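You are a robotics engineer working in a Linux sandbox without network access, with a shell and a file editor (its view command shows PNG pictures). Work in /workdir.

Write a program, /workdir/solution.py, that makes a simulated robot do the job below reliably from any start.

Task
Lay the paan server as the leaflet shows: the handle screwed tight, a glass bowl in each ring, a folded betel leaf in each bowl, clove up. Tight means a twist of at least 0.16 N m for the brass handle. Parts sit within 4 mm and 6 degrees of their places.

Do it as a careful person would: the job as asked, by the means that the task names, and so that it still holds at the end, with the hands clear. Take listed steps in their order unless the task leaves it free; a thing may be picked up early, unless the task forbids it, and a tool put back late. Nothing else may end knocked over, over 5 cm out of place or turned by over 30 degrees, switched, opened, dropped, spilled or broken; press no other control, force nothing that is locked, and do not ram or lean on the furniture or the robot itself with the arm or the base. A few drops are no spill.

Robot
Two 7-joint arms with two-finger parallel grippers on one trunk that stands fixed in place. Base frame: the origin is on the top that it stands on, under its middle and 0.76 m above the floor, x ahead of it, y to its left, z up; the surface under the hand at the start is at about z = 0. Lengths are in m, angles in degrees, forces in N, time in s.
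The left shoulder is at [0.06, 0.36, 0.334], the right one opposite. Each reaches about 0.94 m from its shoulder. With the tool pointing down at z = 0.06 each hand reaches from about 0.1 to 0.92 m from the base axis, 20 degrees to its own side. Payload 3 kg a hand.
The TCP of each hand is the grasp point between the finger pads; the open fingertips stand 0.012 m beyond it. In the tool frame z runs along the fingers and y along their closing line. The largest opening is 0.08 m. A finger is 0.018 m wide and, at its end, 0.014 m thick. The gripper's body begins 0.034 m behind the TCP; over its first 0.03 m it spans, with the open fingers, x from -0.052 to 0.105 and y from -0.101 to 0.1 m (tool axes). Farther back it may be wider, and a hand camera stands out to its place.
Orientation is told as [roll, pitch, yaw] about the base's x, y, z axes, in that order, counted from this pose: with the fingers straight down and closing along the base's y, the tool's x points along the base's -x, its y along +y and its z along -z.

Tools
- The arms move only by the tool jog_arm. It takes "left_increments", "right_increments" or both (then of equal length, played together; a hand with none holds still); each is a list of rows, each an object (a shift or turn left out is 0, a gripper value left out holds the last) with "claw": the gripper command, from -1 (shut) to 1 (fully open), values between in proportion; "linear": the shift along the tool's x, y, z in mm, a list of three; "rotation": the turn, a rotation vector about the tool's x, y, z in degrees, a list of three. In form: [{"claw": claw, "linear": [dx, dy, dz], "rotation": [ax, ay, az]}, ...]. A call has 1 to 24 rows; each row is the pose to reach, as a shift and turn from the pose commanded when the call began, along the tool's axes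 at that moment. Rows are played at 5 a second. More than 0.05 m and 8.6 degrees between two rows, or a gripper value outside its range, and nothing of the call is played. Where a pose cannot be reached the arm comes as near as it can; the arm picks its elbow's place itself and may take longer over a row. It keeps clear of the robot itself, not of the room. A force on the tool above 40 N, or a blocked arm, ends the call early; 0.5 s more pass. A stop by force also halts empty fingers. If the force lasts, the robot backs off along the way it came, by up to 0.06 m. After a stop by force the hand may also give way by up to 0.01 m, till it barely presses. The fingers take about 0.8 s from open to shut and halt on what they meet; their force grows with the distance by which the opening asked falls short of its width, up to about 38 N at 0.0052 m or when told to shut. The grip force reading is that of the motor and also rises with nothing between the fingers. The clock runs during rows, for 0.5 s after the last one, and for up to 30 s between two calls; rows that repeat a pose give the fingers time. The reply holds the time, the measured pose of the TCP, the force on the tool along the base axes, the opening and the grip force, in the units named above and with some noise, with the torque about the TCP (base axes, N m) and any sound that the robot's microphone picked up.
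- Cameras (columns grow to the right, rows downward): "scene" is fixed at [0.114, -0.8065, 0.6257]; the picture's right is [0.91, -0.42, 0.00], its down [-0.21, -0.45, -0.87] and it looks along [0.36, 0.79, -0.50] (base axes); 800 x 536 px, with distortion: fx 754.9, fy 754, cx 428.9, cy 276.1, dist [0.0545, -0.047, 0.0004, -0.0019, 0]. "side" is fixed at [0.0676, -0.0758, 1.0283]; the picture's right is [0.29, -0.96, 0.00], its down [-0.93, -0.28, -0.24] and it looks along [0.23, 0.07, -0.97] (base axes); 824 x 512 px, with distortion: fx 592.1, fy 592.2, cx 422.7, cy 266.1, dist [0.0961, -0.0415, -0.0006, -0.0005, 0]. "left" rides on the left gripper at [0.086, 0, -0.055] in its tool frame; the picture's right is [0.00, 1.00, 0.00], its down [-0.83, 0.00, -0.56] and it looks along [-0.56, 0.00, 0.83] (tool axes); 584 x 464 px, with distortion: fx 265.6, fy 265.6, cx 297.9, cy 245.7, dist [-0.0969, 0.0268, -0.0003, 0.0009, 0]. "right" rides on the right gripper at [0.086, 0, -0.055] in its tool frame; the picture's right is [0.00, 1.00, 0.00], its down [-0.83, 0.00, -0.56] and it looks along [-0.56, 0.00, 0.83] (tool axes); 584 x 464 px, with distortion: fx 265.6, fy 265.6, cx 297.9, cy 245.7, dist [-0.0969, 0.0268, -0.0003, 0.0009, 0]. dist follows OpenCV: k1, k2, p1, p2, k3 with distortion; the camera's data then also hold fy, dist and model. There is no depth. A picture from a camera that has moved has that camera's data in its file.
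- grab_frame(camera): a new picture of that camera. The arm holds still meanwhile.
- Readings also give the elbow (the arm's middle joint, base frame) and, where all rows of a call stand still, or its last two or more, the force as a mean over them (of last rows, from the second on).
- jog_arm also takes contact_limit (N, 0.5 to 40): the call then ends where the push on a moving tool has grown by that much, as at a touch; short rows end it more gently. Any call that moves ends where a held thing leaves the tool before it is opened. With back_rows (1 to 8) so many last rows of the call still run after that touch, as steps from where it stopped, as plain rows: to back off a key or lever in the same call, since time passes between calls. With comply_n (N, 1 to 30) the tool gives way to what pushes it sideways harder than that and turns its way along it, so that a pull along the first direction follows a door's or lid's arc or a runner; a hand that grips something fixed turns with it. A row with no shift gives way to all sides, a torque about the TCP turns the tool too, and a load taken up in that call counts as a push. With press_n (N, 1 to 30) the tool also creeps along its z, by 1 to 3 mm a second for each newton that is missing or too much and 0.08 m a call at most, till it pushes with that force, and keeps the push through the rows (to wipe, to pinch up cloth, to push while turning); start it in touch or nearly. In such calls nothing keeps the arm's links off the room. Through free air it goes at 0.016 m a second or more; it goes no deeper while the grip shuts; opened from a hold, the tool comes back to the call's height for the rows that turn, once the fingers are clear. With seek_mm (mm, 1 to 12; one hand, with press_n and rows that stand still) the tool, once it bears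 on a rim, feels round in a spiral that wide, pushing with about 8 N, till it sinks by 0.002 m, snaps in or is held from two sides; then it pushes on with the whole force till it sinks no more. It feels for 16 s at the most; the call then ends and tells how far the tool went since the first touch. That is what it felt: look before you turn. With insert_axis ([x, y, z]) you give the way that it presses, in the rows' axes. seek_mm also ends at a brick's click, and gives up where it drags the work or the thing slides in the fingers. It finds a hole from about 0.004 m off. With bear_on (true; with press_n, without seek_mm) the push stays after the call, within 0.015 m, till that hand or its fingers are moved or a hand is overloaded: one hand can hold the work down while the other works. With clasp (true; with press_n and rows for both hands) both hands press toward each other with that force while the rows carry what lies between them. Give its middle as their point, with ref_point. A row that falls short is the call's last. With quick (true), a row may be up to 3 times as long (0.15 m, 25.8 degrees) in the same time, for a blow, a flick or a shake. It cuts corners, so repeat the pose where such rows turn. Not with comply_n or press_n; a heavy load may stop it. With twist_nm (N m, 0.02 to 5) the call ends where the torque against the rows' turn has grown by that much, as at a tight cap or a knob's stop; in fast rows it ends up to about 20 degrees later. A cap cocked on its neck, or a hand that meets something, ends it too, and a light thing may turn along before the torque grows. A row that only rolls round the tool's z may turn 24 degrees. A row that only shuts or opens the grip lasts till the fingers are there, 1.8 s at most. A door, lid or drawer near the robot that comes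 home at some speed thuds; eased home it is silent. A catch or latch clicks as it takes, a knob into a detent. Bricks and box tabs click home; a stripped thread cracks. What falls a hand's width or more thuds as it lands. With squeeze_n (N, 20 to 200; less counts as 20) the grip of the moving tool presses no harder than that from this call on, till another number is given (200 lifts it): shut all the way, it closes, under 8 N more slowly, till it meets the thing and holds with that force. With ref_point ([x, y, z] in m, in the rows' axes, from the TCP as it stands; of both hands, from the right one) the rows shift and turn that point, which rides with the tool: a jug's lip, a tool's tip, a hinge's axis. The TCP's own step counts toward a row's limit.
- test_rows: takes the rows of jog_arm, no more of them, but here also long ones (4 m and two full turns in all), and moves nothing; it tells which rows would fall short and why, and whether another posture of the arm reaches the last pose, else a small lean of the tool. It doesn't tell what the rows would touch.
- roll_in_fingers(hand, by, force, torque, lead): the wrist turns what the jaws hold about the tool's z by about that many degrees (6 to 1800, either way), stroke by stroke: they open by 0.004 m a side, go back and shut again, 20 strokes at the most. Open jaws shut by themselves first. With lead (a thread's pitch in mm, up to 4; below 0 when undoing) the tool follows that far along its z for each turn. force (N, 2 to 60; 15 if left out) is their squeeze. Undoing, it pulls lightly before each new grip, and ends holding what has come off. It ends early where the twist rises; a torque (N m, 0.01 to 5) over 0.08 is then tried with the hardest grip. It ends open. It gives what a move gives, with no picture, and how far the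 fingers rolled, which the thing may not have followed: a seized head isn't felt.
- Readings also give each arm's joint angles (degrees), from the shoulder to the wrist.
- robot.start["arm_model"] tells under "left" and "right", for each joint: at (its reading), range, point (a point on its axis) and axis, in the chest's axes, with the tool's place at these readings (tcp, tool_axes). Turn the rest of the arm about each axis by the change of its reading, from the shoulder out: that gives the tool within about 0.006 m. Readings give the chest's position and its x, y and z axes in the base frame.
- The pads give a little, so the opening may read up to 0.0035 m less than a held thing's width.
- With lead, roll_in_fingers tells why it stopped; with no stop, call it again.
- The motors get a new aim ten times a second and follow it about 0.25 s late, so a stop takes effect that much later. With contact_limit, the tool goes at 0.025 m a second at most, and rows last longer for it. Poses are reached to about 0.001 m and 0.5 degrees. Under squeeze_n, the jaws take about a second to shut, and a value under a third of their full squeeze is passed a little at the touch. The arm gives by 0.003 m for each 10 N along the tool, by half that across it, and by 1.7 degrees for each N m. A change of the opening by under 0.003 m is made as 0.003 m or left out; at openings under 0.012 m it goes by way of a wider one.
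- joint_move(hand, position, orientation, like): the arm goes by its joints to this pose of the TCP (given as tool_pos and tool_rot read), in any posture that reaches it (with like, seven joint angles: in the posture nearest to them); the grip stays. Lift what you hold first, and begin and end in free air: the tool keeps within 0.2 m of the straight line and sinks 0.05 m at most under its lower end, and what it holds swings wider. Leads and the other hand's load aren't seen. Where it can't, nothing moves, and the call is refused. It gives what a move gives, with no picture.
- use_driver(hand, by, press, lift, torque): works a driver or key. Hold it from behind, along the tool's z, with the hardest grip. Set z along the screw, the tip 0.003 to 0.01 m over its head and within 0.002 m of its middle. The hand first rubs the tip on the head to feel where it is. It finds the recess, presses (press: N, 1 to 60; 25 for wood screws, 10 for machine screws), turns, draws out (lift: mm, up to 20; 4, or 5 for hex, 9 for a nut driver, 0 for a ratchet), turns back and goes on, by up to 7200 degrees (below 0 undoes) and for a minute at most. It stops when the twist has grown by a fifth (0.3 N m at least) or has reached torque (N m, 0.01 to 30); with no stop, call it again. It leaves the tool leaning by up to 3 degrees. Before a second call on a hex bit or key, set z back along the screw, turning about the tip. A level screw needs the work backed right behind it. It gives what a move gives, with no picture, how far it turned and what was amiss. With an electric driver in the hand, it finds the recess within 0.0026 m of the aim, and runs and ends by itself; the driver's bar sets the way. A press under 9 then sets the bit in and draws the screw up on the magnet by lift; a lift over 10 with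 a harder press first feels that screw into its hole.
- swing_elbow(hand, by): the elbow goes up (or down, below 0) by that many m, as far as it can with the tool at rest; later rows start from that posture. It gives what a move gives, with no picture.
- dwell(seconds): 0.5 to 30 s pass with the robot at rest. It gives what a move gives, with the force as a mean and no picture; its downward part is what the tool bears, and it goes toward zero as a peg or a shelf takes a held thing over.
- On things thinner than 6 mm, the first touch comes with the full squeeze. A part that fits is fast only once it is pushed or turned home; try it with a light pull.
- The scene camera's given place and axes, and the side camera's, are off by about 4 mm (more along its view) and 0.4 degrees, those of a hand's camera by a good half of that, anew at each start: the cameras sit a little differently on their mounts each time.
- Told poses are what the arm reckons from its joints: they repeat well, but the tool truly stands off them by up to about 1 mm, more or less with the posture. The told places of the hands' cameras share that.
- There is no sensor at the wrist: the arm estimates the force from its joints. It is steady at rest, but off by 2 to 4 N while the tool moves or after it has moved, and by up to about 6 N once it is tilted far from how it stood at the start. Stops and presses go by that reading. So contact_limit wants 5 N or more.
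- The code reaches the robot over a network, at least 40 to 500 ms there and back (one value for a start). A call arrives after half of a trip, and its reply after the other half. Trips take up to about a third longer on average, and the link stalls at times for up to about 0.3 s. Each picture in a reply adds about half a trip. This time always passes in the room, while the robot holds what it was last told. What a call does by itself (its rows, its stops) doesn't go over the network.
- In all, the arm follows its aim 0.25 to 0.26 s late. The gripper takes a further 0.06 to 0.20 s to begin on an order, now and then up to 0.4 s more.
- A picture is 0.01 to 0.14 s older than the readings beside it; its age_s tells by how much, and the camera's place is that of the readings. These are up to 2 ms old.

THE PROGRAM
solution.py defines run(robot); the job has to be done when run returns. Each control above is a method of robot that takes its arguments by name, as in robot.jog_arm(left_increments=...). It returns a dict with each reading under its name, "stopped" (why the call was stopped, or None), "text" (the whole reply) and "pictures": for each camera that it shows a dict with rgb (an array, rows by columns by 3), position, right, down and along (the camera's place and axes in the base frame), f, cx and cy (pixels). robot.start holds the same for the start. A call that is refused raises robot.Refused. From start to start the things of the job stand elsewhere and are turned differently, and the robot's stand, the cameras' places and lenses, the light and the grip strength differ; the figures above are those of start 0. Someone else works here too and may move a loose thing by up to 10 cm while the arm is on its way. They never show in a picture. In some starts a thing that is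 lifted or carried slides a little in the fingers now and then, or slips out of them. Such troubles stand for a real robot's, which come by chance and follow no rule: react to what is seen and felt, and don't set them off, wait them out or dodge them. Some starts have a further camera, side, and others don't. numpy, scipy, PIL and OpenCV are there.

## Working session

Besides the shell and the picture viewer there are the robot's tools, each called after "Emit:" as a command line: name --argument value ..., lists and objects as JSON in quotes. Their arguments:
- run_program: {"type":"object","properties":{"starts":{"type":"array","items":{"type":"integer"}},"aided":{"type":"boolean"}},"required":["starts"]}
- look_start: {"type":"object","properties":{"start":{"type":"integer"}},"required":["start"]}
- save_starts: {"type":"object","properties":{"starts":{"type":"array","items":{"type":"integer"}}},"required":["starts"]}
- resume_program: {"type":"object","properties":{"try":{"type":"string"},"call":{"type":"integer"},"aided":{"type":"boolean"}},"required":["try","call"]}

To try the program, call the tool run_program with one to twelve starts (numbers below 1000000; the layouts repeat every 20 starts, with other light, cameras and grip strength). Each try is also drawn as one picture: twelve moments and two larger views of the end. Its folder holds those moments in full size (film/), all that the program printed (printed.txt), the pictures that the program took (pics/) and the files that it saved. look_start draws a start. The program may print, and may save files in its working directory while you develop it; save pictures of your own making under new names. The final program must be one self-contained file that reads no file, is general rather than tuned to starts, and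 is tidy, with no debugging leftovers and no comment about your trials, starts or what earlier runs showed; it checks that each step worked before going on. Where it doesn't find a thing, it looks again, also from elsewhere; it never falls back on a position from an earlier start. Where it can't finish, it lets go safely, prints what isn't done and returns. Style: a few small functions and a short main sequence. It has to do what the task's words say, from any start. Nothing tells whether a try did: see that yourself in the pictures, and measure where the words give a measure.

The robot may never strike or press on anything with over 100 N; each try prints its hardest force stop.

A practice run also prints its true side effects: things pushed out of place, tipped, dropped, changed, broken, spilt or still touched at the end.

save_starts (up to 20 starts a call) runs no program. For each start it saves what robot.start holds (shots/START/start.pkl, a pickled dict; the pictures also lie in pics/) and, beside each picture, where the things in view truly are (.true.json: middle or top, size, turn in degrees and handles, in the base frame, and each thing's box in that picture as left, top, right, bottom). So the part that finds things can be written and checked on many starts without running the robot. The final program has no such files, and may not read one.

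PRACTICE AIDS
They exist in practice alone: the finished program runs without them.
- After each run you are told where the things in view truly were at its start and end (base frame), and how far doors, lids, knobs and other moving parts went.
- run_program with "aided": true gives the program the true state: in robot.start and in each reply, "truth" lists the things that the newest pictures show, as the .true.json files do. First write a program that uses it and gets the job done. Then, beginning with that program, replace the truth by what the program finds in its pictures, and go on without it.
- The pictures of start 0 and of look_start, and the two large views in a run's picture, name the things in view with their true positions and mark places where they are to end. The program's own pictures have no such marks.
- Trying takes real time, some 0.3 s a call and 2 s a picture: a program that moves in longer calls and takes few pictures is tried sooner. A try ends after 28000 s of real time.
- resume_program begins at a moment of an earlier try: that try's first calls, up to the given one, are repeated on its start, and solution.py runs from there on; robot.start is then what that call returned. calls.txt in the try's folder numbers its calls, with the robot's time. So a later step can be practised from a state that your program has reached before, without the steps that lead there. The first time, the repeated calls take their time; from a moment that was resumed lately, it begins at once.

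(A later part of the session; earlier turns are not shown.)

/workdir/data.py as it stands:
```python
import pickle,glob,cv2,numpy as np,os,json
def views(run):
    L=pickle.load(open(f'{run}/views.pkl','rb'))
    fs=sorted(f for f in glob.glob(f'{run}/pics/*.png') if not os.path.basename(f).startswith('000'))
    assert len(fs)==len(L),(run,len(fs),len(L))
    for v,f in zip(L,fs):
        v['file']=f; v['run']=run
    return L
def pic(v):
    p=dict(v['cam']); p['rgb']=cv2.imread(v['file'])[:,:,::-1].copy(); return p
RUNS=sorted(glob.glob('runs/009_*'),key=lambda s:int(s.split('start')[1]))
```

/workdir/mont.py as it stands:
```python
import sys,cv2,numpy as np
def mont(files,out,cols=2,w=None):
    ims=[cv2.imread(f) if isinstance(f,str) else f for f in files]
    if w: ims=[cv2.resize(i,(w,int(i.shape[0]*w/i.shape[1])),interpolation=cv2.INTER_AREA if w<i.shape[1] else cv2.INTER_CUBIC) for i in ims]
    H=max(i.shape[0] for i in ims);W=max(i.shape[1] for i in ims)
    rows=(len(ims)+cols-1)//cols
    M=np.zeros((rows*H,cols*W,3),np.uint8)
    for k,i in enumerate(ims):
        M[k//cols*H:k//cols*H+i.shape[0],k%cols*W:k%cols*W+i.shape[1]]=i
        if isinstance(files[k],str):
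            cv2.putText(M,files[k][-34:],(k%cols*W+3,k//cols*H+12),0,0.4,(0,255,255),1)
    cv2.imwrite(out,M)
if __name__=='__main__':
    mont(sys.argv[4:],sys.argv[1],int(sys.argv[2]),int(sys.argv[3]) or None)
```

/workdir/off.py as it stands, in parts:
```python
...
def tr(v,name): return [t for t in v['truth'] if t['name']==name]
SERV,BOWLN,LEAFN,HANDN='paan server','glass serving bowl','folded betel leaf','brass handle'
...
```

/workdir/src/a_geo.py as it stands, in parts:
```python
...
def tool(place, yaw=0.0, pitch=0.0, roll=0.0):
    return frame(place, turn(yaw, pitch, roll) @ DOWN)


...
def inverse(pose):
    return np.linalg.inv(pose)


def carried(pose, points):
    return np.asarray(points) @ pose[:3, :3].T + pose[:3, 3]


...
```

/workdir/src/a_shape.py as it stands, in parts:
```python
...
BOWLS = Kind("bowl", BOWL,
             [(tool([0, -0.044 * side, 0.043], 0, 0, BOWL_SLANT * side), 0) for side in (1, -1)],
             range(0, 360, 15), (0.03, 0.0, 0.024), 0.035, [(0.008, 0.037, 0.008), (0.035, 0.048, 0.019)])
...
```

View /workdir/v/a.png

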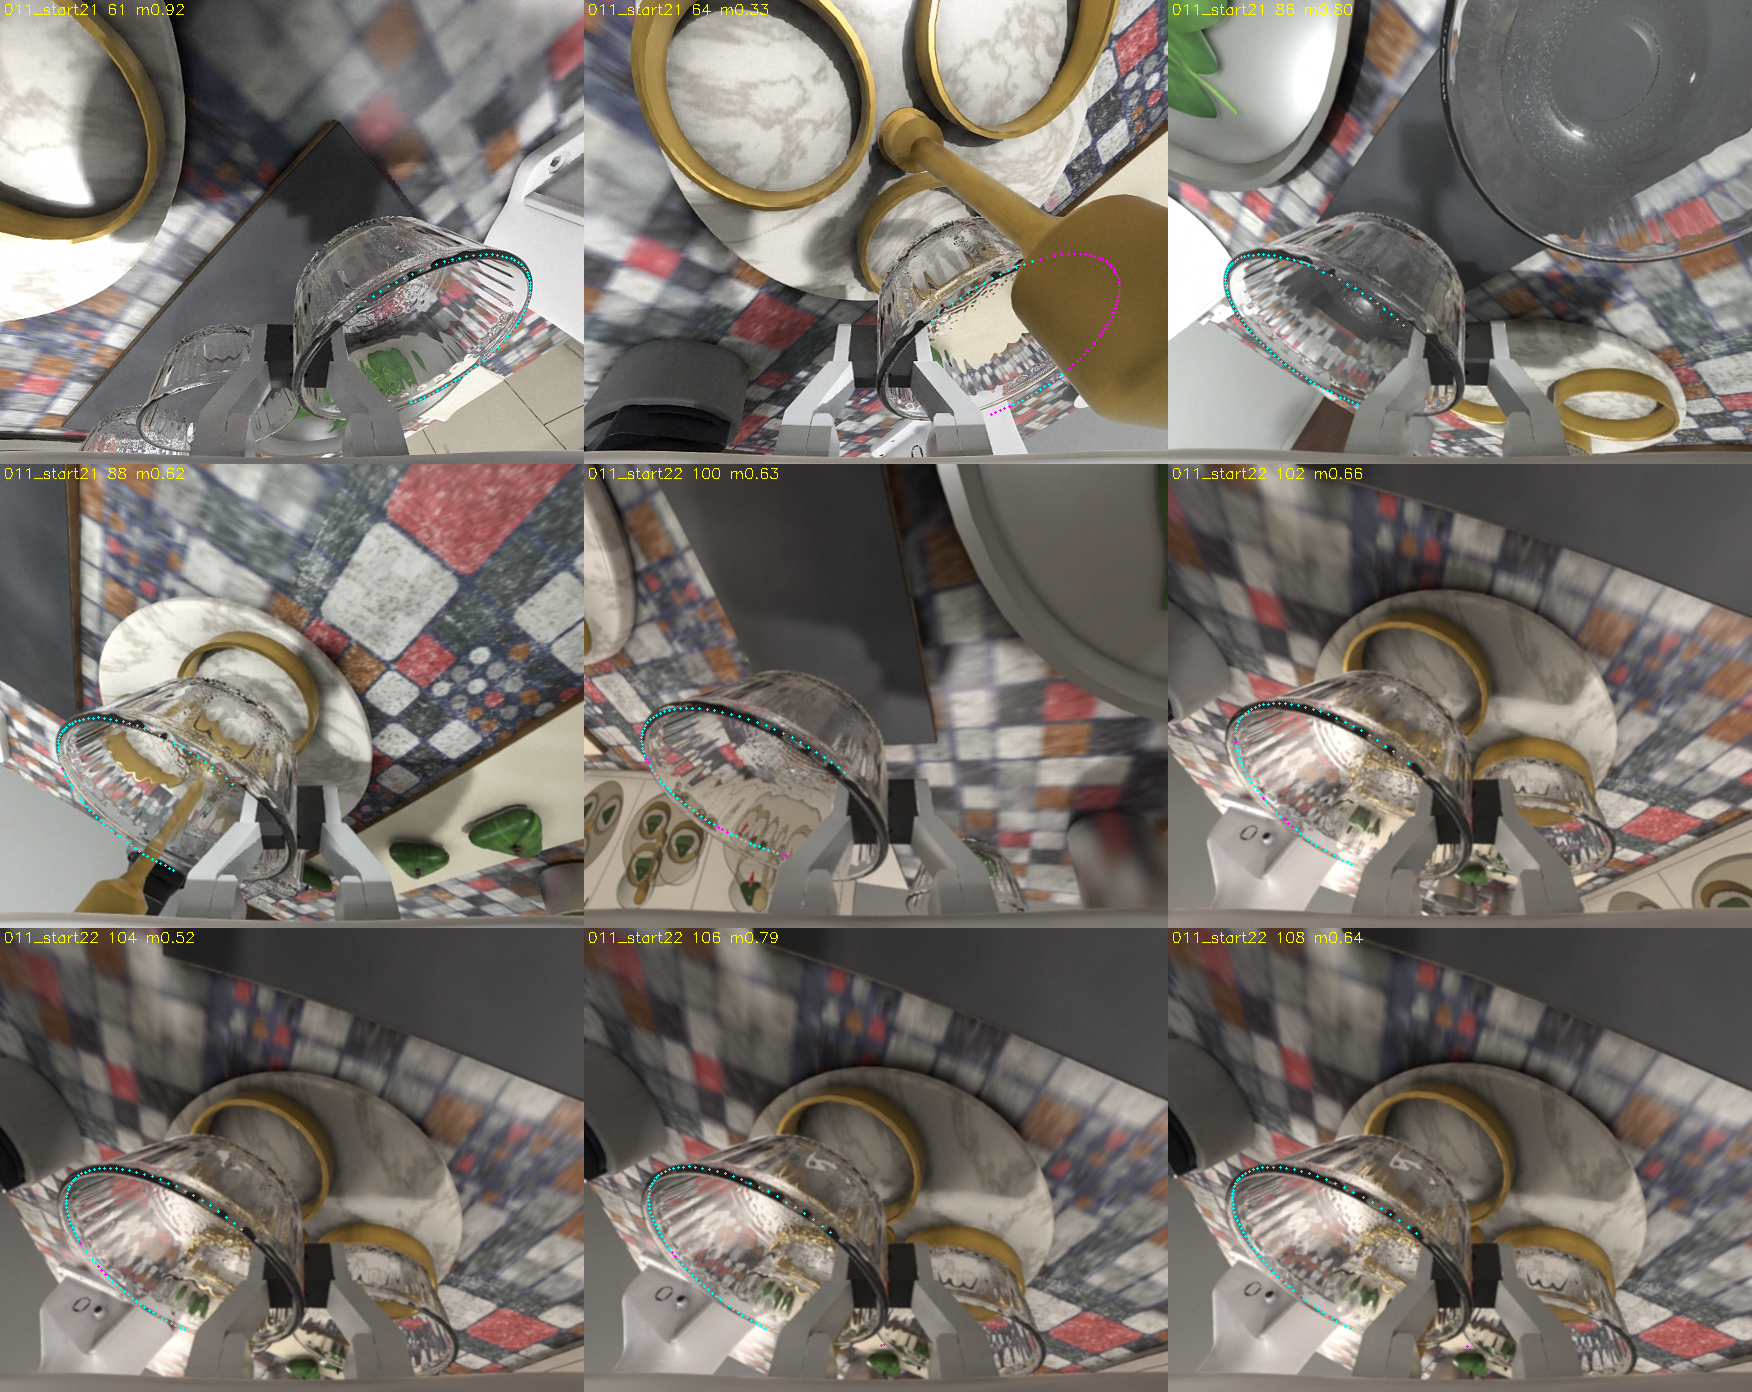

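```bash
cd /workdir; python3 - <<'E'
from off import *
for r in('runs/011_start21','runs/011_start22'):
    for v in views(r):
        if 'check_load' in v['stack']:
            T=tool(v['pos'],*v['rot'][::-1])
            t=min(tr(v,BOWLN if v['opening']<.01 else HANDN),key=lambda t:np.linalg.norm(t['centre']-T[:3,3]))
            print(v['call'],v['hand'],v['opening'],np.array(v['pos'])*1000,carried(inverse(T),t['centre'])*1000,t['tilt'],t['foot_top_z'])
for g,_ in BOWLS.grips: print(carried(inverse(g),[0,0,.027])*1000)
E
```

```text
39 right 0.0274 [ 419.3 -188.3  150.2] [-0.52 -0.28 49.2 ] 0 [0.038, 0.163]
41 right 0.0274 [254.4   4.8 159.8] [ 0.08 -0.45 49.8 ] 0 [0.048, 0.173]
61 right 0.0041 [218.2 168.3  80.2] [ 0.44 38.78 25.97] 0 [0.037, 0.092]
64 right 0.0041 [191.8 -17.5  93.6] [ 1.56 38.93 25.79] 1 [0.049, 0.105]
86 left 0.0041 [336.5 167.5  81.3] [  1.33 -38.65  26.32] 0 [0.038, 0.092]
88 left 0.0041 [344.1 -35.2  92.4] [  0.56 -38.83  26.02] 2 [0.048, 0.106]
113 right 0.0044 [384.6 221.2  81. ] [ -0.06 -38.02  26.31] 0 [0.037, 0.092]
115 right 0.0044 [181.5  70.7  94.1] [  0.35 -38.12  26.43] 2 [0.048, 0.106]
38 right 0.0272 [ 420.  -188.6  150.8] [-0.52  0.04 49.8 ] 0 [0.038, 0.163]
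40 right 0.0272 [254.8   5.6 159.1] [ 0.45  0.8  50.1 ] 0 [0.047, 0.172]
59 right 0.0041 [217.9 169.5  81.9] [ 0.75 37.82 26.72] 1 [0.035, 0.092]
62 right 0.0041 [190.9 -17.5  93.6] [ 0.15 38.2  26.71] 0 [0.05, 0.105]
84 left 0.0041 [334.7 169.3  81.5] [  1.2  -37.83  31.25] 1 [0.032, 0.088]
86 left 0.0034 [339.7 -34.7  97.7] [  0.2  -38.09  31.47] 1 [0.049, 0.104]
100 left 0.0041 [434.6 241.9  81.3] [ -0.32 -38.03  26.85] 1 [0.037, 0.092]
102 left 0.0041 [265.8  71.4  98.3] [ -0.09 -38.35  25.44] 4 [0.049, 0.113]
104 left 0.0041 [264.4  71.5  92.6] [ -0.31 -38.39  25.87] 2 [0.048, 0.107]
106 left 0.0041 [261.3  70.6  89.8] [ -0.57 -38.72  25.79] 2 [0.046, 0.105]
108 left 0.0041 [260.3  67.6  89.1] [  0.46 -38.11  25.83] 4 [0.045, 0.106]
112 left 0.0037 [259.8  68.3  75.4] [  0.06 -38.71  26.26] 4 [0.032, 0.092]
115 left 0.0037 [434.  238.2  88.6] [  0.08 -38.25  26.13] 9 [0.038, 0.108]
137 right 0.0041 [391.7 215.8  82.1] [ -0.08 -37.42  32.36] 2 [0.029, 0.088]
139 right 0.0041 [180.8  70.8  99. ] [ -0.46 -38.35  32.61] 1 [0.048, 0.104]
[ 0.   39.49 25.14]
[  0.   -39.49  25.14]
```

```bash
cd /workdir; ls; wc -l src/*; cat src/a_geo.py src/a_shape.py
```

```text
__pycache__
build.sh
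cal.pkl
cu.py
data.py
ex1.py
ex2.py
ex3.py
ex4.py
ex5.py
ex6.py
lib0.py
mont.py
off.py
pics
runs
shots
shp.py
solution.py
src
start0
summ.py
summ.txt
t1.py
t10.py
t11.py
t2.py
t3.py
t4.py
t5.py
t6.py
t7.py
t8.py
t9.py
v
  127 src/a_geo.py
   67 src/a_shape.py
  215 src/b_see.py
   87 src/b_view.py
  126 src/c_arm.py
   47 src/collect.py
  135 src/d_plan.py
   60 src/dev.py
  277 src/e_job.py
 1141 total
"""Lay the paan server: screw on the handle, seat three bowls, put a leaf in each.

Lengths are in m and angles in degrees. A pose is a 4 x 4 matrix in the base frame;
a part's own frame has its origin under its middle and z along its upright axis.
"""
import copy
import itertools
from collections import namedtuple

import cv2
import numpy as np
from scipy import ndimage, signal
from scipy.optimize import least_squares
from scipy.spatial.transform import Rotation

# Sizes of the things.
BOARD_TOP = 0.008
PLATE_RADIUS, PLATE_TOP = 0.112, 0.016
RING_SPREAD, RING_RADIUS, RING_FOOT, RING_TOP = 0.063, 0.0426, 0.018, 0.0323
THREAD_TOP, HANDLE_SEAT, THREAD_PITCH_MM = 0.024, 0.019, 1.25
HANDLE_LENGTH, KNOB_MIDDLE = 0.125, 0.112
RIM_RADIUS, RIM_HEIGHT, BOWL_SLANT, BOWL_FLOOR = 0.0462, 0.053, 12.5, 0.006
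BOWL_INSIDE = np.array([(0.008, 0.0256), (0.0126, 0.0304), (0.017, 0.0332), (0.0267, 0.0371),
                        (0.0356, 0.04), (0.054, 0.0443), (0.056, 0.1)])  # height, radius
CUP_RADIUS, CUP_HEIGHT = 0.035, 0.04
LEAF_WAIST, CLOVE_HEAD = 0.0115, 0.0225

# The hand: its axes when it points down, and its camera in the tool frame.
DOWN = np.diag([-1.0, 1.0, -1.0])
CAMERA_AT = np.array([0.086, 0.0, -0.055])
CAMERA_ALONG = np.array([-0.563, 0.0, 0.826])


class Setback(Exception):
    """A step did not work; the scene has to be looked at again."""


# ---------------------------------------------------------------- geometry

def turn(yaw=0.0, pitch=0.0, roll=0.0):
    return Rotation.from_euler("xyz", [roll, pitch, yaw], degrees=True).as_matrix()


def frame(place=(0, 0, 0), axes=np.eye(3)):
    pose = np.eye(4)
    pose[:3, :3], pose[:3, 3] = axes, place
    return pose


def tool(place, yaw=0.0, pitch=0.0, roll=0.0):
    return frame(place, turn(yaw, pitch, roll) @ DOWN)


def nudge(values):
    """The small motion given by a shift in mm and a rotation vector."""
    values = np.asarray(values, float)
    return frame(values[:3] / 1000, cv2.Rodrigues(np.radians(values[3:]))[0])


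def inverse(pose):
    return np.linalg.inv(pose)


def carried(pose, points):
    return np.asarray(points) @ pose[:3, :3].T + pose[:3, 3]


def raised(pose, by):
    return frame(pose[:3, 3] + [0, 0, by], pose[:3, :3])


def at_least(pose, height):
    return raised(pose, max(0.0, height - pose[2, 3]))


def wrap(angle, period=360):
    return (angle + period / 2) % period - period / 2


def bearing(vector):
    return np.degrees(np.arctan2(vector[1], vector[0]))


def tilt(pose):
    return np.degrees(np.arccos(np.clip(pose[2, 2], -1, 1)))


def apart(a, b):
    """The level distance between two poses."""
    return np.linalg.norm(a[:2, 3] - b[:2, 3])


def gap(a, b):
    """The distance and the angle between two poses."""
    cosine = (np.trace(a[:3, :3].T @ b[:3, :3]) - 1) / 2
    return np.linalg.norm(a[:3, 3] - b[:3, 3]), np.degrees(np.arccos(np.clip(cosine, -1, 1)))


def close(a, b, distance, angle):
    return bool(np.all(np.array(gap(a, b)) <= [distance, angle]))


def circle(radius, height=0.0, count=24):
    angles = np.arange(count) * 2 * np.pi / count
    return np.c_[radius * np.cos(angles), radius * np.sin(angles), np.full(count, height)]


def block(xs, ys, zs, step=0.012):
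    """Points over the faces of a box."""
    sides = [np.linspace(a, b, int(abs(b - a) / step) + 2) for a, b in (xs, ys, zs)]
    points = np.array(list(itertools.product(*sides)))
    ends = np.array([xs, ys, zs]).T
    return points[(np.isclose(points, ends[0]) | np.isclose(points, ends[1])).any(1)]


def ring_seats(server):
    """The three places of the bowls, with x pointing away from the handle."""
    seat = frame([RING_SPREAD, 0, PLATE_TOP])
    return [server @ frame(axes=turn(yaw)) @ seat for yaw in (0, 120, 240)]


def aimed(point, distance, yaw, pitch):
    """The tool pose whose camera looks at a point from that far away."""
    axes = turn(yaw, pitch) @ DOWN
    return frame(point - axes @ (CAMERA_AT + distance * CAMERA_ALONG), axes)




# ---------------------------------------------------------------- shapes

Shape = namedtuple("Shape", "colour pieces")  # convex pieces, each given by points on it


def lathe(*profile, count=32):
    return np.vstack([circle(radius, height, count) for radius, height in profile])


def pillow(*levels):
    """A stack of rounded triangles, each by its height, its corners' reach and their rounding."""
    ways = circle(1, 0, 36) @ turn(5)
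    corners = circle(1, 0, 3)[np.argmax(ways @ circle(1, 0, 3).T, 1)]
    return np.vstack([corners * (reach - rounding) + ways * rounding + [0, 0, height]
                      for height, reach, rounding in levels])


def finger(opening):
    """The corners of a finger's convex pieces, in the tool frame."""
    sections = [(0.012, 0.009, 0, 0.014), (-0.009, 0.010, 0, 0.017), (-0.034, 0.012, 0.002, 0.031)]
    corners = [[(x, opening / 2 + y, z) for x in (-half, half) for y in (inner, outer)]
               for z, half, inner, outer in sections]
    return [np.array(a + b) for a, b in zip(corners, corners[1:])]


RING = lathe((RING_RADIUS, RING_FOOT - PLATE_TOP), (RING_RADIUS, RING_TOP - PLATE_TOP), count=48)
SERVER = Shape("brass", [carried(seat, RING) for seat in ring_seats(np.eye(4))])
HANDLE = Shape("brass", [
    lathe((0.0116, 0), (0.0117, 0.0165), (0.005, 0.022)),
    lathe((0.005, 0.022), (0.0036, 0.097)),
    lathe((0.0036, 0.097), (0.0135, 0.1022), (0.0136, 0.1215), (0.006, HANDLE_LENGTH))])
BOWL = Shape("shade", [circle(RIM_RADIUS, RIM_HEIGHT, 120)])
LEAF = Shape("green", [pillow((0.0008, 0.016, 0.003), (0.0077, 0.0244, 0.0074), (0.0118, 0.0255, 0.0079),
                              (0.015, 0.0246, 0.007), (0.0196, 0.0154, 0.0055)) @ turn(1.6)])
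HAND = np.vstack([block((-0.02, 0.02), (-0.101, 0.101), (-0.11, -0.034)),
                  block((-0.052, 0.106), (-0.016, 0.016), (-0.09, -0.046)),
                  lathe(*[(0.05, -back) for back in np.arange(0.11, 0.28, 0.04)], count=12)])
WRIST = lathe((0.03, -0.055), (0.055, -0.03), (0.062, 0), (0.045, 0.045), count=12)


def finger_points(opening):
    """Points along the edges of both fingers, in the tool frame."""
    one = np.vstack([np.linspace(piece[:4], piece[4:], 4).reshape(-1, 3) for piece in finger(opening)])
    return np.r_[one, one * [1, -1, 1]]


# How each kind of part is handled.
#   grips: tool poses in the part's frame, each with a cost; turns: yaws that leave it looking the same
#   openings: to go round it, to hold it and to let it go; lift: the hand's height over it for a look
#   posts: upright cylinders about points of its axis that enclose it (height, radius, half length)
Kind = namedtuple("Kind", "name shape grips turns openings lift posts")
HANDLES = Kind("handle", HANDLE,
               [(tool([0, 0, KNOB_MIDDLE], 0, pitch), abs(pitch) / 10) for pitch in (0, -20, 20, -50, -65, 50, 65)],
               range(0, 360, 20), (0.05, 0.0, 0.045), 0.025,
               [(0.008, 0.012, 0.008), (0.112, 0.014, 0.013)] + [(h / 100, 0.006, 0.006) for h in range(2, 10)])
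BOWLS = Kind("bowl", BOWL,
             [(tool([0, -0.044 * side, 0.043], 0, 0, BOWL_SLANT * side), 0) for side in (1, -1)],
             range(0, 360, 15), (0.03, 0.0, 0.024), 0.035, [(0.008, 0.037, 0.008), (0.035, 0.048, 0.019)])
LEAVES = Kind("leaf", LEAF,
              [(tool([0.004, 0, LEAF_WAIST], yaw, pitch, roll) @ frame([0, 0, -0.0055]),
                (abs(pitch) / 20) ** 2 + abs(roll) / 10)
               for yaw in (90, -90) for pitch in (-13, 13, -18, 18, -26, 26) for roll in (0, -10, 10)],
              (0, 120, 240), (0.054, 0.0385, 0.043), 0.04, [(0.012, 0.025, 0.012)])
LEAF_PLACE = frame([0, 0, BOWL_FLOOR], turn(30))  # from a ring's seat, turned as in the leaflet
HOVER = 0.047  # the hand's height over a grip for a last look
```

```bash
cd /workdir; cat src/b_view.py src/b_see.py
```

```text
# ---------------------------------------------------------------- pictures

class View:
    """A picture from a hand's camera, with maps of its brass, its green and what the hand hides."""

    def __init__(self, picture, arm):
        self.arm, self.tool = arm, arm.pose
        axes = Rotation.from_matrix(np.c_[picture["right"], picture["down"], picture["along"]])
        self.told = frame(picture["position"], axes.as_matrix())
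        self.focal = np.array([picture["f"], picture.get("fy", picture["f"])])
        self.middle = np.array([picture["cx"], picture["cy"]])
        self.distortion = np.array(picture.get("dist", np.zeros(5)), float)
        rgb = cv2.GaussianBlur(picture["rgb"].astype(np.float32), (0, 0), 0.6)
        red, green, blue = cv2.split(rgb / self.cast(rgb))
        bright = np.maximum(red, green) + 12
        warm, yellow = (red - green) / bright, (green - blue) / bright
        hue, strength = np.degrees(np.arctan2(warm, yellow)), np.hypot(warm, yellow)
        self.shade = np.log(green + 20)
        self.green = np.clip((-warm - 0.25 * np.abs(yellow)) / 0.17, 0, 1)
        self.brass = np.clip((strength - 0.08) / 0.26, 0, 1) * np.exp(-((hue - 23) / 17) ** 4)
        self.free = np.ones(rgb.shape[:2], np.float32)
        for side in (-1, 1):
            for piece in finger(arm.opening):
                self.paint(self.free, carried(self.tool, piece * [1, side, 1]), 0)
        self.free[int(self.project(carried(self.tool, [0.02, 0, -0.034]))[1]):] = 0
        self.free = cv2.erode(self.free, np.ones((11, 11)), borderValue=0)

    @staticmethod
    def cast(rgb):
        """The tint that the picture gives to grey things."""
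        colours = rgb[::4, ::4].reshape(-1, 3) + 1
        colours = colours / colours.mean(1, keepdims=True)
        tint = np.median(rgb[-12:].reshape(-1, 3) + 1, 0)
        tint /= tint.mean()
        for _ in range(4):
            weights = np.exp(-((colours - tint) ** 2).sum(1) / 0.005) + 1e-9
            tint = np.average(colours, 0, weights)
        return tint.astype(np.float32)

    @property
    def pose(self):
        return self.told @ self.arm.mount

    def project(self, points):
        pose = self.pose
        local = (np.asarray(points) - pose[:3, 3]) @ pose[:3, :3]
        x, y = np.moveaxis(np.clip(local[..., :2] / np.maximum(local[..., 2:], 1e-3), -3, 3), -1, 0)
        k1, k2, p1, p2, k3 = self.distortion
        r = x * x + y * y
        gain = 1 + r * (k1 + r * (k2 + r * k3)) + 2 * (p1 * y + p2 * x)
        gain = np.where(r < 2.5, gain, 1)
        return np.stack([x * gain + p2 * r, y * gain + p1 * r], -1) * self.focal + self.middle

    def on_level(self, pixels, height):
        """Where the rays through these pixels meet a level."""
        plain = (np.reshape(pixels, (-1, 1, 2)) - self.middle) / self.focal
        plain = cv2.undistortPoints(plain, np.eye(3), self.distortion)[:, 0]
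        pose = self.pose
        rays = np.c_[plain, np.ones(len(plain))] @ pose[:3, :3].T
        return pose[:3, 3] + rays * (height - pose[2, 3]) / np.minimum(rays[:, 2:], -1e-3)

    def sample(self, image, pixels):
        pixels = np.asarray(pixels, np.float32)
        rows = pixels.reshape(-1, pixels.shape[-2], 2)
        return cv2.remap(image, rows, None, cv2.INTER_LINEAR).reshape(pixels.shape[:-1])

    def shows(self, points):
        return self.sample(self.free, self.project(points)) > 0.99

    def scale(self, point):
        """Pixels for each metre at that place."""
        return self.focal[0] / max((point - self.pose[:3, 3]) @ self.pose[:3, 2], 0.02)

    def paint(self, image, points, value):
        cv2.fillConvexPoly(image, cv2.convexHull(np.rint(self.project(points)).astype(np.int32)), value)

    def without(self, server):
        """The same view with the server's own brass left out, so that the handle stands clear of it."""
        other = copy.copy(self)
        other.free = self.free.copy()
        other.paint(other.free, carried(server, circle(0.016, RING_FOOT)), 0)
        for ring in SERVER.pieces:
            for foot, top in zip(*np.split(self.project(carried(server, ring)).astype(int), 2)):
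                cv2.line(other.free, foot.tolist(), top.tolist(), 0, 10)
        return other


# ---------------------------------------------------------------- fitting shapes to pictures

UPRIGHT = (30, 30, 0, 0, 0, 30)  # how far a pose may be off: in mm along, in degrees about x, y, z
LYING = (30, 30, 8, 15, 15, 40)
Fit = namedtuple("Fit", "pose match")


def square_to(loop):
    """Unit vectors across a closed line of pixels."""
    across = (np.roll(loop, -1, 0) - np.roll(loop, 1, 0))[:, ::-1] * [1, -1]
    return across / (np.linalg.norm(across, axis=1, keepdims=True) + 1e-9)


def outline(view, shape, pose, count=60):
    """The shape's points on its visible silhouette, their pixels and the ways out from there."""
    covered, parts = np.zeros_like(view.free), []
    for piece in shape.pieces:
        pixels = view.project(carried(pose, piece))
        order = cv2.convexHull(pixels.astype(np.float32), returnPoints=False)[:, 0]
        loop = np.c_[piece, pixels][np.r_[order, order[0]]]
        walked = np.r_[0, np.cumsum(np.linalg.norm(np.diff(loop[:, 3:], axis=0), axis=1))]
        stops = np.linspace(0, walked[-1], count, endpoint=False)
        even = np.array([np.interp(stops, walked, column) for column in loop.T]).T
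        parts.append(np.c_[even, square_to(even[:, 3:])])
        view.paint(covered, carried(pose, piece), 1)
    points, pixels, out = np.split(np.vstack(parts), [3, 5], 1)
    keep = (view.sample(covered, pixels + 2.5 * out) < 0.5) & (view.sample(view.free, pixels) > 0.99)
    return points[keep], pixels[keep], out[keep]


def edges(view, shape, pose, reach):
    """Pair the silhouette with the places near it where the shape's colour ends."""
    points, pixels, out = outline(view, shape, pose)
    if not len(points):
        return points, pixels, out, np.zeros(0, bool)
    span = 3 + reach * view.scale(carried(pose, points.mean(0)))
    steps = np.arange(-span - 2, span + 2, 0.5)
    lines = pixels[:, None] + steps[:, None] * out[:, None]
    colour, shade = view.sample(getattr(view, shape.colour), lines), view.sample(view.shade, lines)
    fall = np.maximum(colour[:, :-8] - colour[:, 8:], 0)
    sharp = np.abs(shade[:, 3:-5] - shade[:, 5:-3]) + np.maximum(colour[:, 3:-5] - colour[:, 5:-3], 0)
    steps = steps[4:-4]
    weights = (fall * sharp * np.exp(-0.5 * (steps / span) ** 2)) ** 2 + 1e-12
    weights *= np.abs(steps - steps[weights.argmax(1), None]) <= 1.5
    shift = weights @ steps / weights.sum(1)
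    return points, pixels + shift[:, None] * out, out, (weights * fall).sum(1) > 0.25 * weights.sum(1)


def rim_edges(view, shape, pose, reach):
    """Pair a glass rim with the thin dark line near it."""
    points = shape.pieces[0]
    pixels = view.project(carried(pose, points))
    out, scale = square_to(pixels), np.array([view.scale(point) for point in carried(pose, points)])
    steps = np.arange(-reach - 0.005, reach + 0.005, 0.0004)
    lines = pixels[:, None] + steps[:, None] * (scale[:, None] * out)[:, None]
    shade, free = view.sample(view.shade, lines), view.sample(view.free, pixels) > 0.99
    dark = np.tanh(8 * (shade[:, :-12] - shade[:, 6:-6])) + np.tanh(8 * (shade[:, 12:] - shade[:, 6:-6]))
    dark = ndimage.gaussian_filter(dark * free[:, None], (2.5, 1), mode=("wrap", "nearest"))
    best = np.argmax(dark * np.exp(-0.3 * (steps[6:-6] / steps[-7]) ** 2), 1)
    rows = np.arange(len(points))
    return [column[free] for column in (points, lines[rows, best + 6], out, dark[rows, best] > 0.5)]


def fit(views, shape, guess, slack, reach=0.006, calibrate=False):
    """Move a shape till its silhouette suits the pictures; on request, also the camera's mount."""
    arm, pair = views[0].arm, rim_edges if shape is BOWL else edges
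    slack = np.r_[slack, 0.5, np.array([2.5, 2.5, 3.5, 0.3, 0.3, 0.3]) * calibrate]
    values, loose = np.zeros(13), slack > 0

    def misses(unknown):
        values[loose] = unknown
        if calibrate:
            arm.mount = nudge(values[7:])
        pose = guess @ nudge(values[:6])
        return np.concatenate([np.where(found, ((view.project(carried(pose, points)) - pixels) * out)
                                        .sum(1) - values[6], 9)
                               for view, (points, pixels, out, found) in zip(views, pairs)])

    def cost(unknown):
        miss = misses(unknown)
        return np.r_[miss / (1 + (miss / softness) ** 2) ** 0.35, 2 * unknown / slack[loose]]

    for part, softness in ((1, 6), (0.7, 3), (0.4, 1.5), (0.15, 1), (0.05, 0.7)):
        pairs = [pair(view, shape, guess @ nudge(values[:6]), reach * part) for view in views]
        left = misses(least_squares(cost, values[loose], max_nfev=8).x)
    return Fit(guess @ nudge(values[:6]), (np.abs(left) < 1.5).sum() / max(len(left), 20))


# ---------------------------------------------------------------- finding things

class Chart:
    """A level square of the table, onto which pictures are laid."""

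    def __init__(self, middle, half, cell):
        steps = np.arange(-int(half / cell), int(half / cell) + 1) * cell
        self.middle, self.cell = np.asarray(middle)[:2], cell
        self.places = np.dstack(np.meshgrid(steps, steps, indexing="ij")) + self.middle

    def of(self, view, image, height):
        points = np.dstack([self.places, np.full(self.places.shape[:2], height)])
        return view.sample(image, view.project(points))

    def blend(self, views, images, height):
        total = sum(self.of(view, image * view.free, height) for view, image in zip(views, images))
        return total / np.maximum(sum(self.of(view, view.free, height) for view in views), 1)

    def peaks(self, score, within, floor, spacing, most):
        """The best places and their scores, each well away from the others."""
        score, found = score * (np.linalg.norm(self.places - self.middle, axis=2) < within), []
        while len(found) < most and score.max() > floor:
            place = self.places[np.unravel_index(score.argmax(), score.shape)]
            found.append((place, score.max()))
            score[np.linalg.norm(self.places - place, axis=2) < spacing] = floor
        return found


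def find_brass(views, shape, core, beside, stances, slack, near, within):
    """Fit a shape wherever its core points fall on brass and the points beside it do not."""
    chart, layers, guesses = Chart(near, within + 0.11, 0.003), {}, []
    weights = np.r_[np.full(len(core), 1 / len(core)), np.full(len(beside), -1 / len(beside))]
    for stance in stances:
        probes, score = carried(stance, np.r_[core, beside]), 0
        for height in set(probes[:, 2].round(2)):
            if height not in layers:
                layers[height] = chart.blend(views, [view.brass for view in views], height)
            on_level = weights * (probes[:, 2].round(2) == height)
            stencil = np.histogram2d(*probes[:, :2].T, np.arange(-45.5, 46) * chart.cell, weights=on_level)[0]
            score = score + cv2.filter2D(layers[height], -1, stencil, borderType=cv2.BORDER_CONSTANT)
        guesses += [(value, frame([*place, 0]) @ stance)
                    for place, value in chart.peaks(score, within, 0.15, 0.03, 3)]
    guesses.sort(key=lambda guess: -guess[0])
    return best_of(fit(views, shape, guess, slack) for _, guess in guesses[:3])


def best_of(fits):
    return max(fits, key=lambda found: found.match, default=Fit(None, 0))


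def find_server(views, near, within):
    """The server, known by its three brass rings."""
    core, inside, outside = (np.vstack([carried(seat, circle(radius, 0.012, 60))
                                        for seat in ring_seats(np.eye(4))]) for radius in (0.041, 0.025, 0.055))
    stances = [frame(axes=turn(yaw)) for yaw in range(-60, 60, 5)]
    return find_brass(views, SERVER, core, np.r_[inside, outside], stances, UPRIGHT, near, within)


def find_handle(views, near, within):
    """The handle, standing or else lying."""
    core = np.outer([0.005, 0.012, 0.04, 0.06, 0.08, 0.104, 0.11, 0.118], [0, 0, 1])
    beside = np.r_[core + [0, 0.027, 0], core - [0, 0.027, 0]]
    standing = [frame([0, 0, BOARD_TOP]), frame([0, 0, HANDLE_SEAT])]
    found = find_brass(views, HANDLE, core, beside, standing, (30, 30, 4, 1, 1, 0), near, within)
    if found.match > 0.6:
        return found
    lying = [frame([0, 0, 0.02], turn(yaw, 90)) @ frame([0, 0, -0.06]) for yaw in range(0, 360, 8)]
    return best_of([found, find_brass(views, HANDLE, core, beside, lying, (10, 30, 30, 20, 10, 0), near, within)])


def grain(shade):
    """The way that edges and dark lines run at each cell, as a complex number of twice that angle."""
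    smooth = cv2.GaussianBlur(shade, (0, 0), 0.8)
    down, across = np.gradient(smooth - cv2.GaussianBlur(shade, (0, 0), 3))
    xx, yy, xy = (cv2.Sobel(smooth, -1, *order) / 4 for order in ((0, 2), (2, 0), (1, 1)))
    edge, line = (down + 1j * across) ** 2, xx - yy + 2j * xy
    dark = np.clip((xx + yy) / (np.abs(line) + 1e-6), 0, 1)
    return edge / (np.abs(edge) + 0.012 ** 2) + dark * line / (np.abs(line) + 0.015)


def find_rims(views, radius, height, near, within, floor, most):
    """The middles of level circles of that size which show all the way round."""
    chart = Chart(near, within + 0.06, 0.0012)
    offsets = Chart((0, 0), radius + 0.003, chart.cell).places @ [1, 1j]
    band = np.clip(2 - np.abs(np.abs(offsets) - radius) / 0.001, 0, 1)
    band = band / band.sum() * np.exp(-2j * np.angle(offsets))
    seen = [chart.of(view, view.free, height) for view in views]
    ways = sum(free * grain(chart.of(view, view.shade, height)) for view, free in zip(views, seen))
    ways /= np.maximum(sum(seen), len(views) ** 0.5)
    sectors = [signal.fftconvolve(ways, 4 * band * np.maximum(np.cos(np.angle(offsets) - way), 0) ** 2, "same")
               for way in np.arange(8) * np.pi / 4]
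    return chart.peaks(np.sort(np.real(sectors), 0)[:5].mean(0), within, floor, 1.8 * radius, most)


def find_leaves(views, near, within):
    """Fit a folded leaf to each green patch of about its size."""
    chart = Chart(near, within + 0.04, 0.002)
    radii = np.linalg.norm(Chart((0, 0), 0.04, chart.cell).places, axis=2)
    core, beside = radii < 0.017, (radii > 0.03) & (radii < 0.04)
    green = chart.blend(views, [view.green for view in views], 0.025)
    score = cv2.filter2D(green, -1, core / core.sum() - beside / beside.sum())
    return [best_of(fit(views, LEAF, frame([*place, BOARD_TOP], turn(yaw)), LYING, 0.01) for yaw in (0, 40, 80))
            for place, _ in chart.peaks(score, within, 0.55, 0.03, 7)]


def find_stand(views, server):
    """How far ahead the leaflet's stand begins: its plain lower margin ends the cloth's pattern."""
    chart = Chart(server[:2, 3] + [0.26, -0.06], 0.13, 0.002)
    busy = [np.abs(np.gradient(chart.of(view, view.shade, 0.005), axis=1)) for view in views]
    seen = [chart.of(view, view.free, 0.005) for view in views]
    busy = np.sum(np.minimum(busy, 0.06) * seen, (0, 2)) / (np.sum(seen, (0, 2)) + 1)
    drop = [busy[row - 10:row].mean() / (busy[row:row + 6].mean() + 0.005) for row in range(10, len(busy) - 25)]
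    return chart.places[10 + np.argmax(drop), 0, 0]


def find_held(view, shape, expected):
    """A part between the fingers, where it may have slid or swung about their closing line."""
    slack = (4, 4, 4, 6, 6, 6 * (shape is LEAF))
    steady = fit([view], shape, expected, slack)
    if steady.match > 0.75:
        return steady
    slips = [view.tool @ nudge([0, 0, slide, 0, swing, 0]) @ inverse(view.tool)
             for slide in (0, 6) for swing in (0, 7, -7, 16, -16)]
    slipped = best_of(fit([view], shape, slip @ expected, slack) for slip in slips[1:])
    return slipped if slipped.match > steady.match + 0.08 else steady
```

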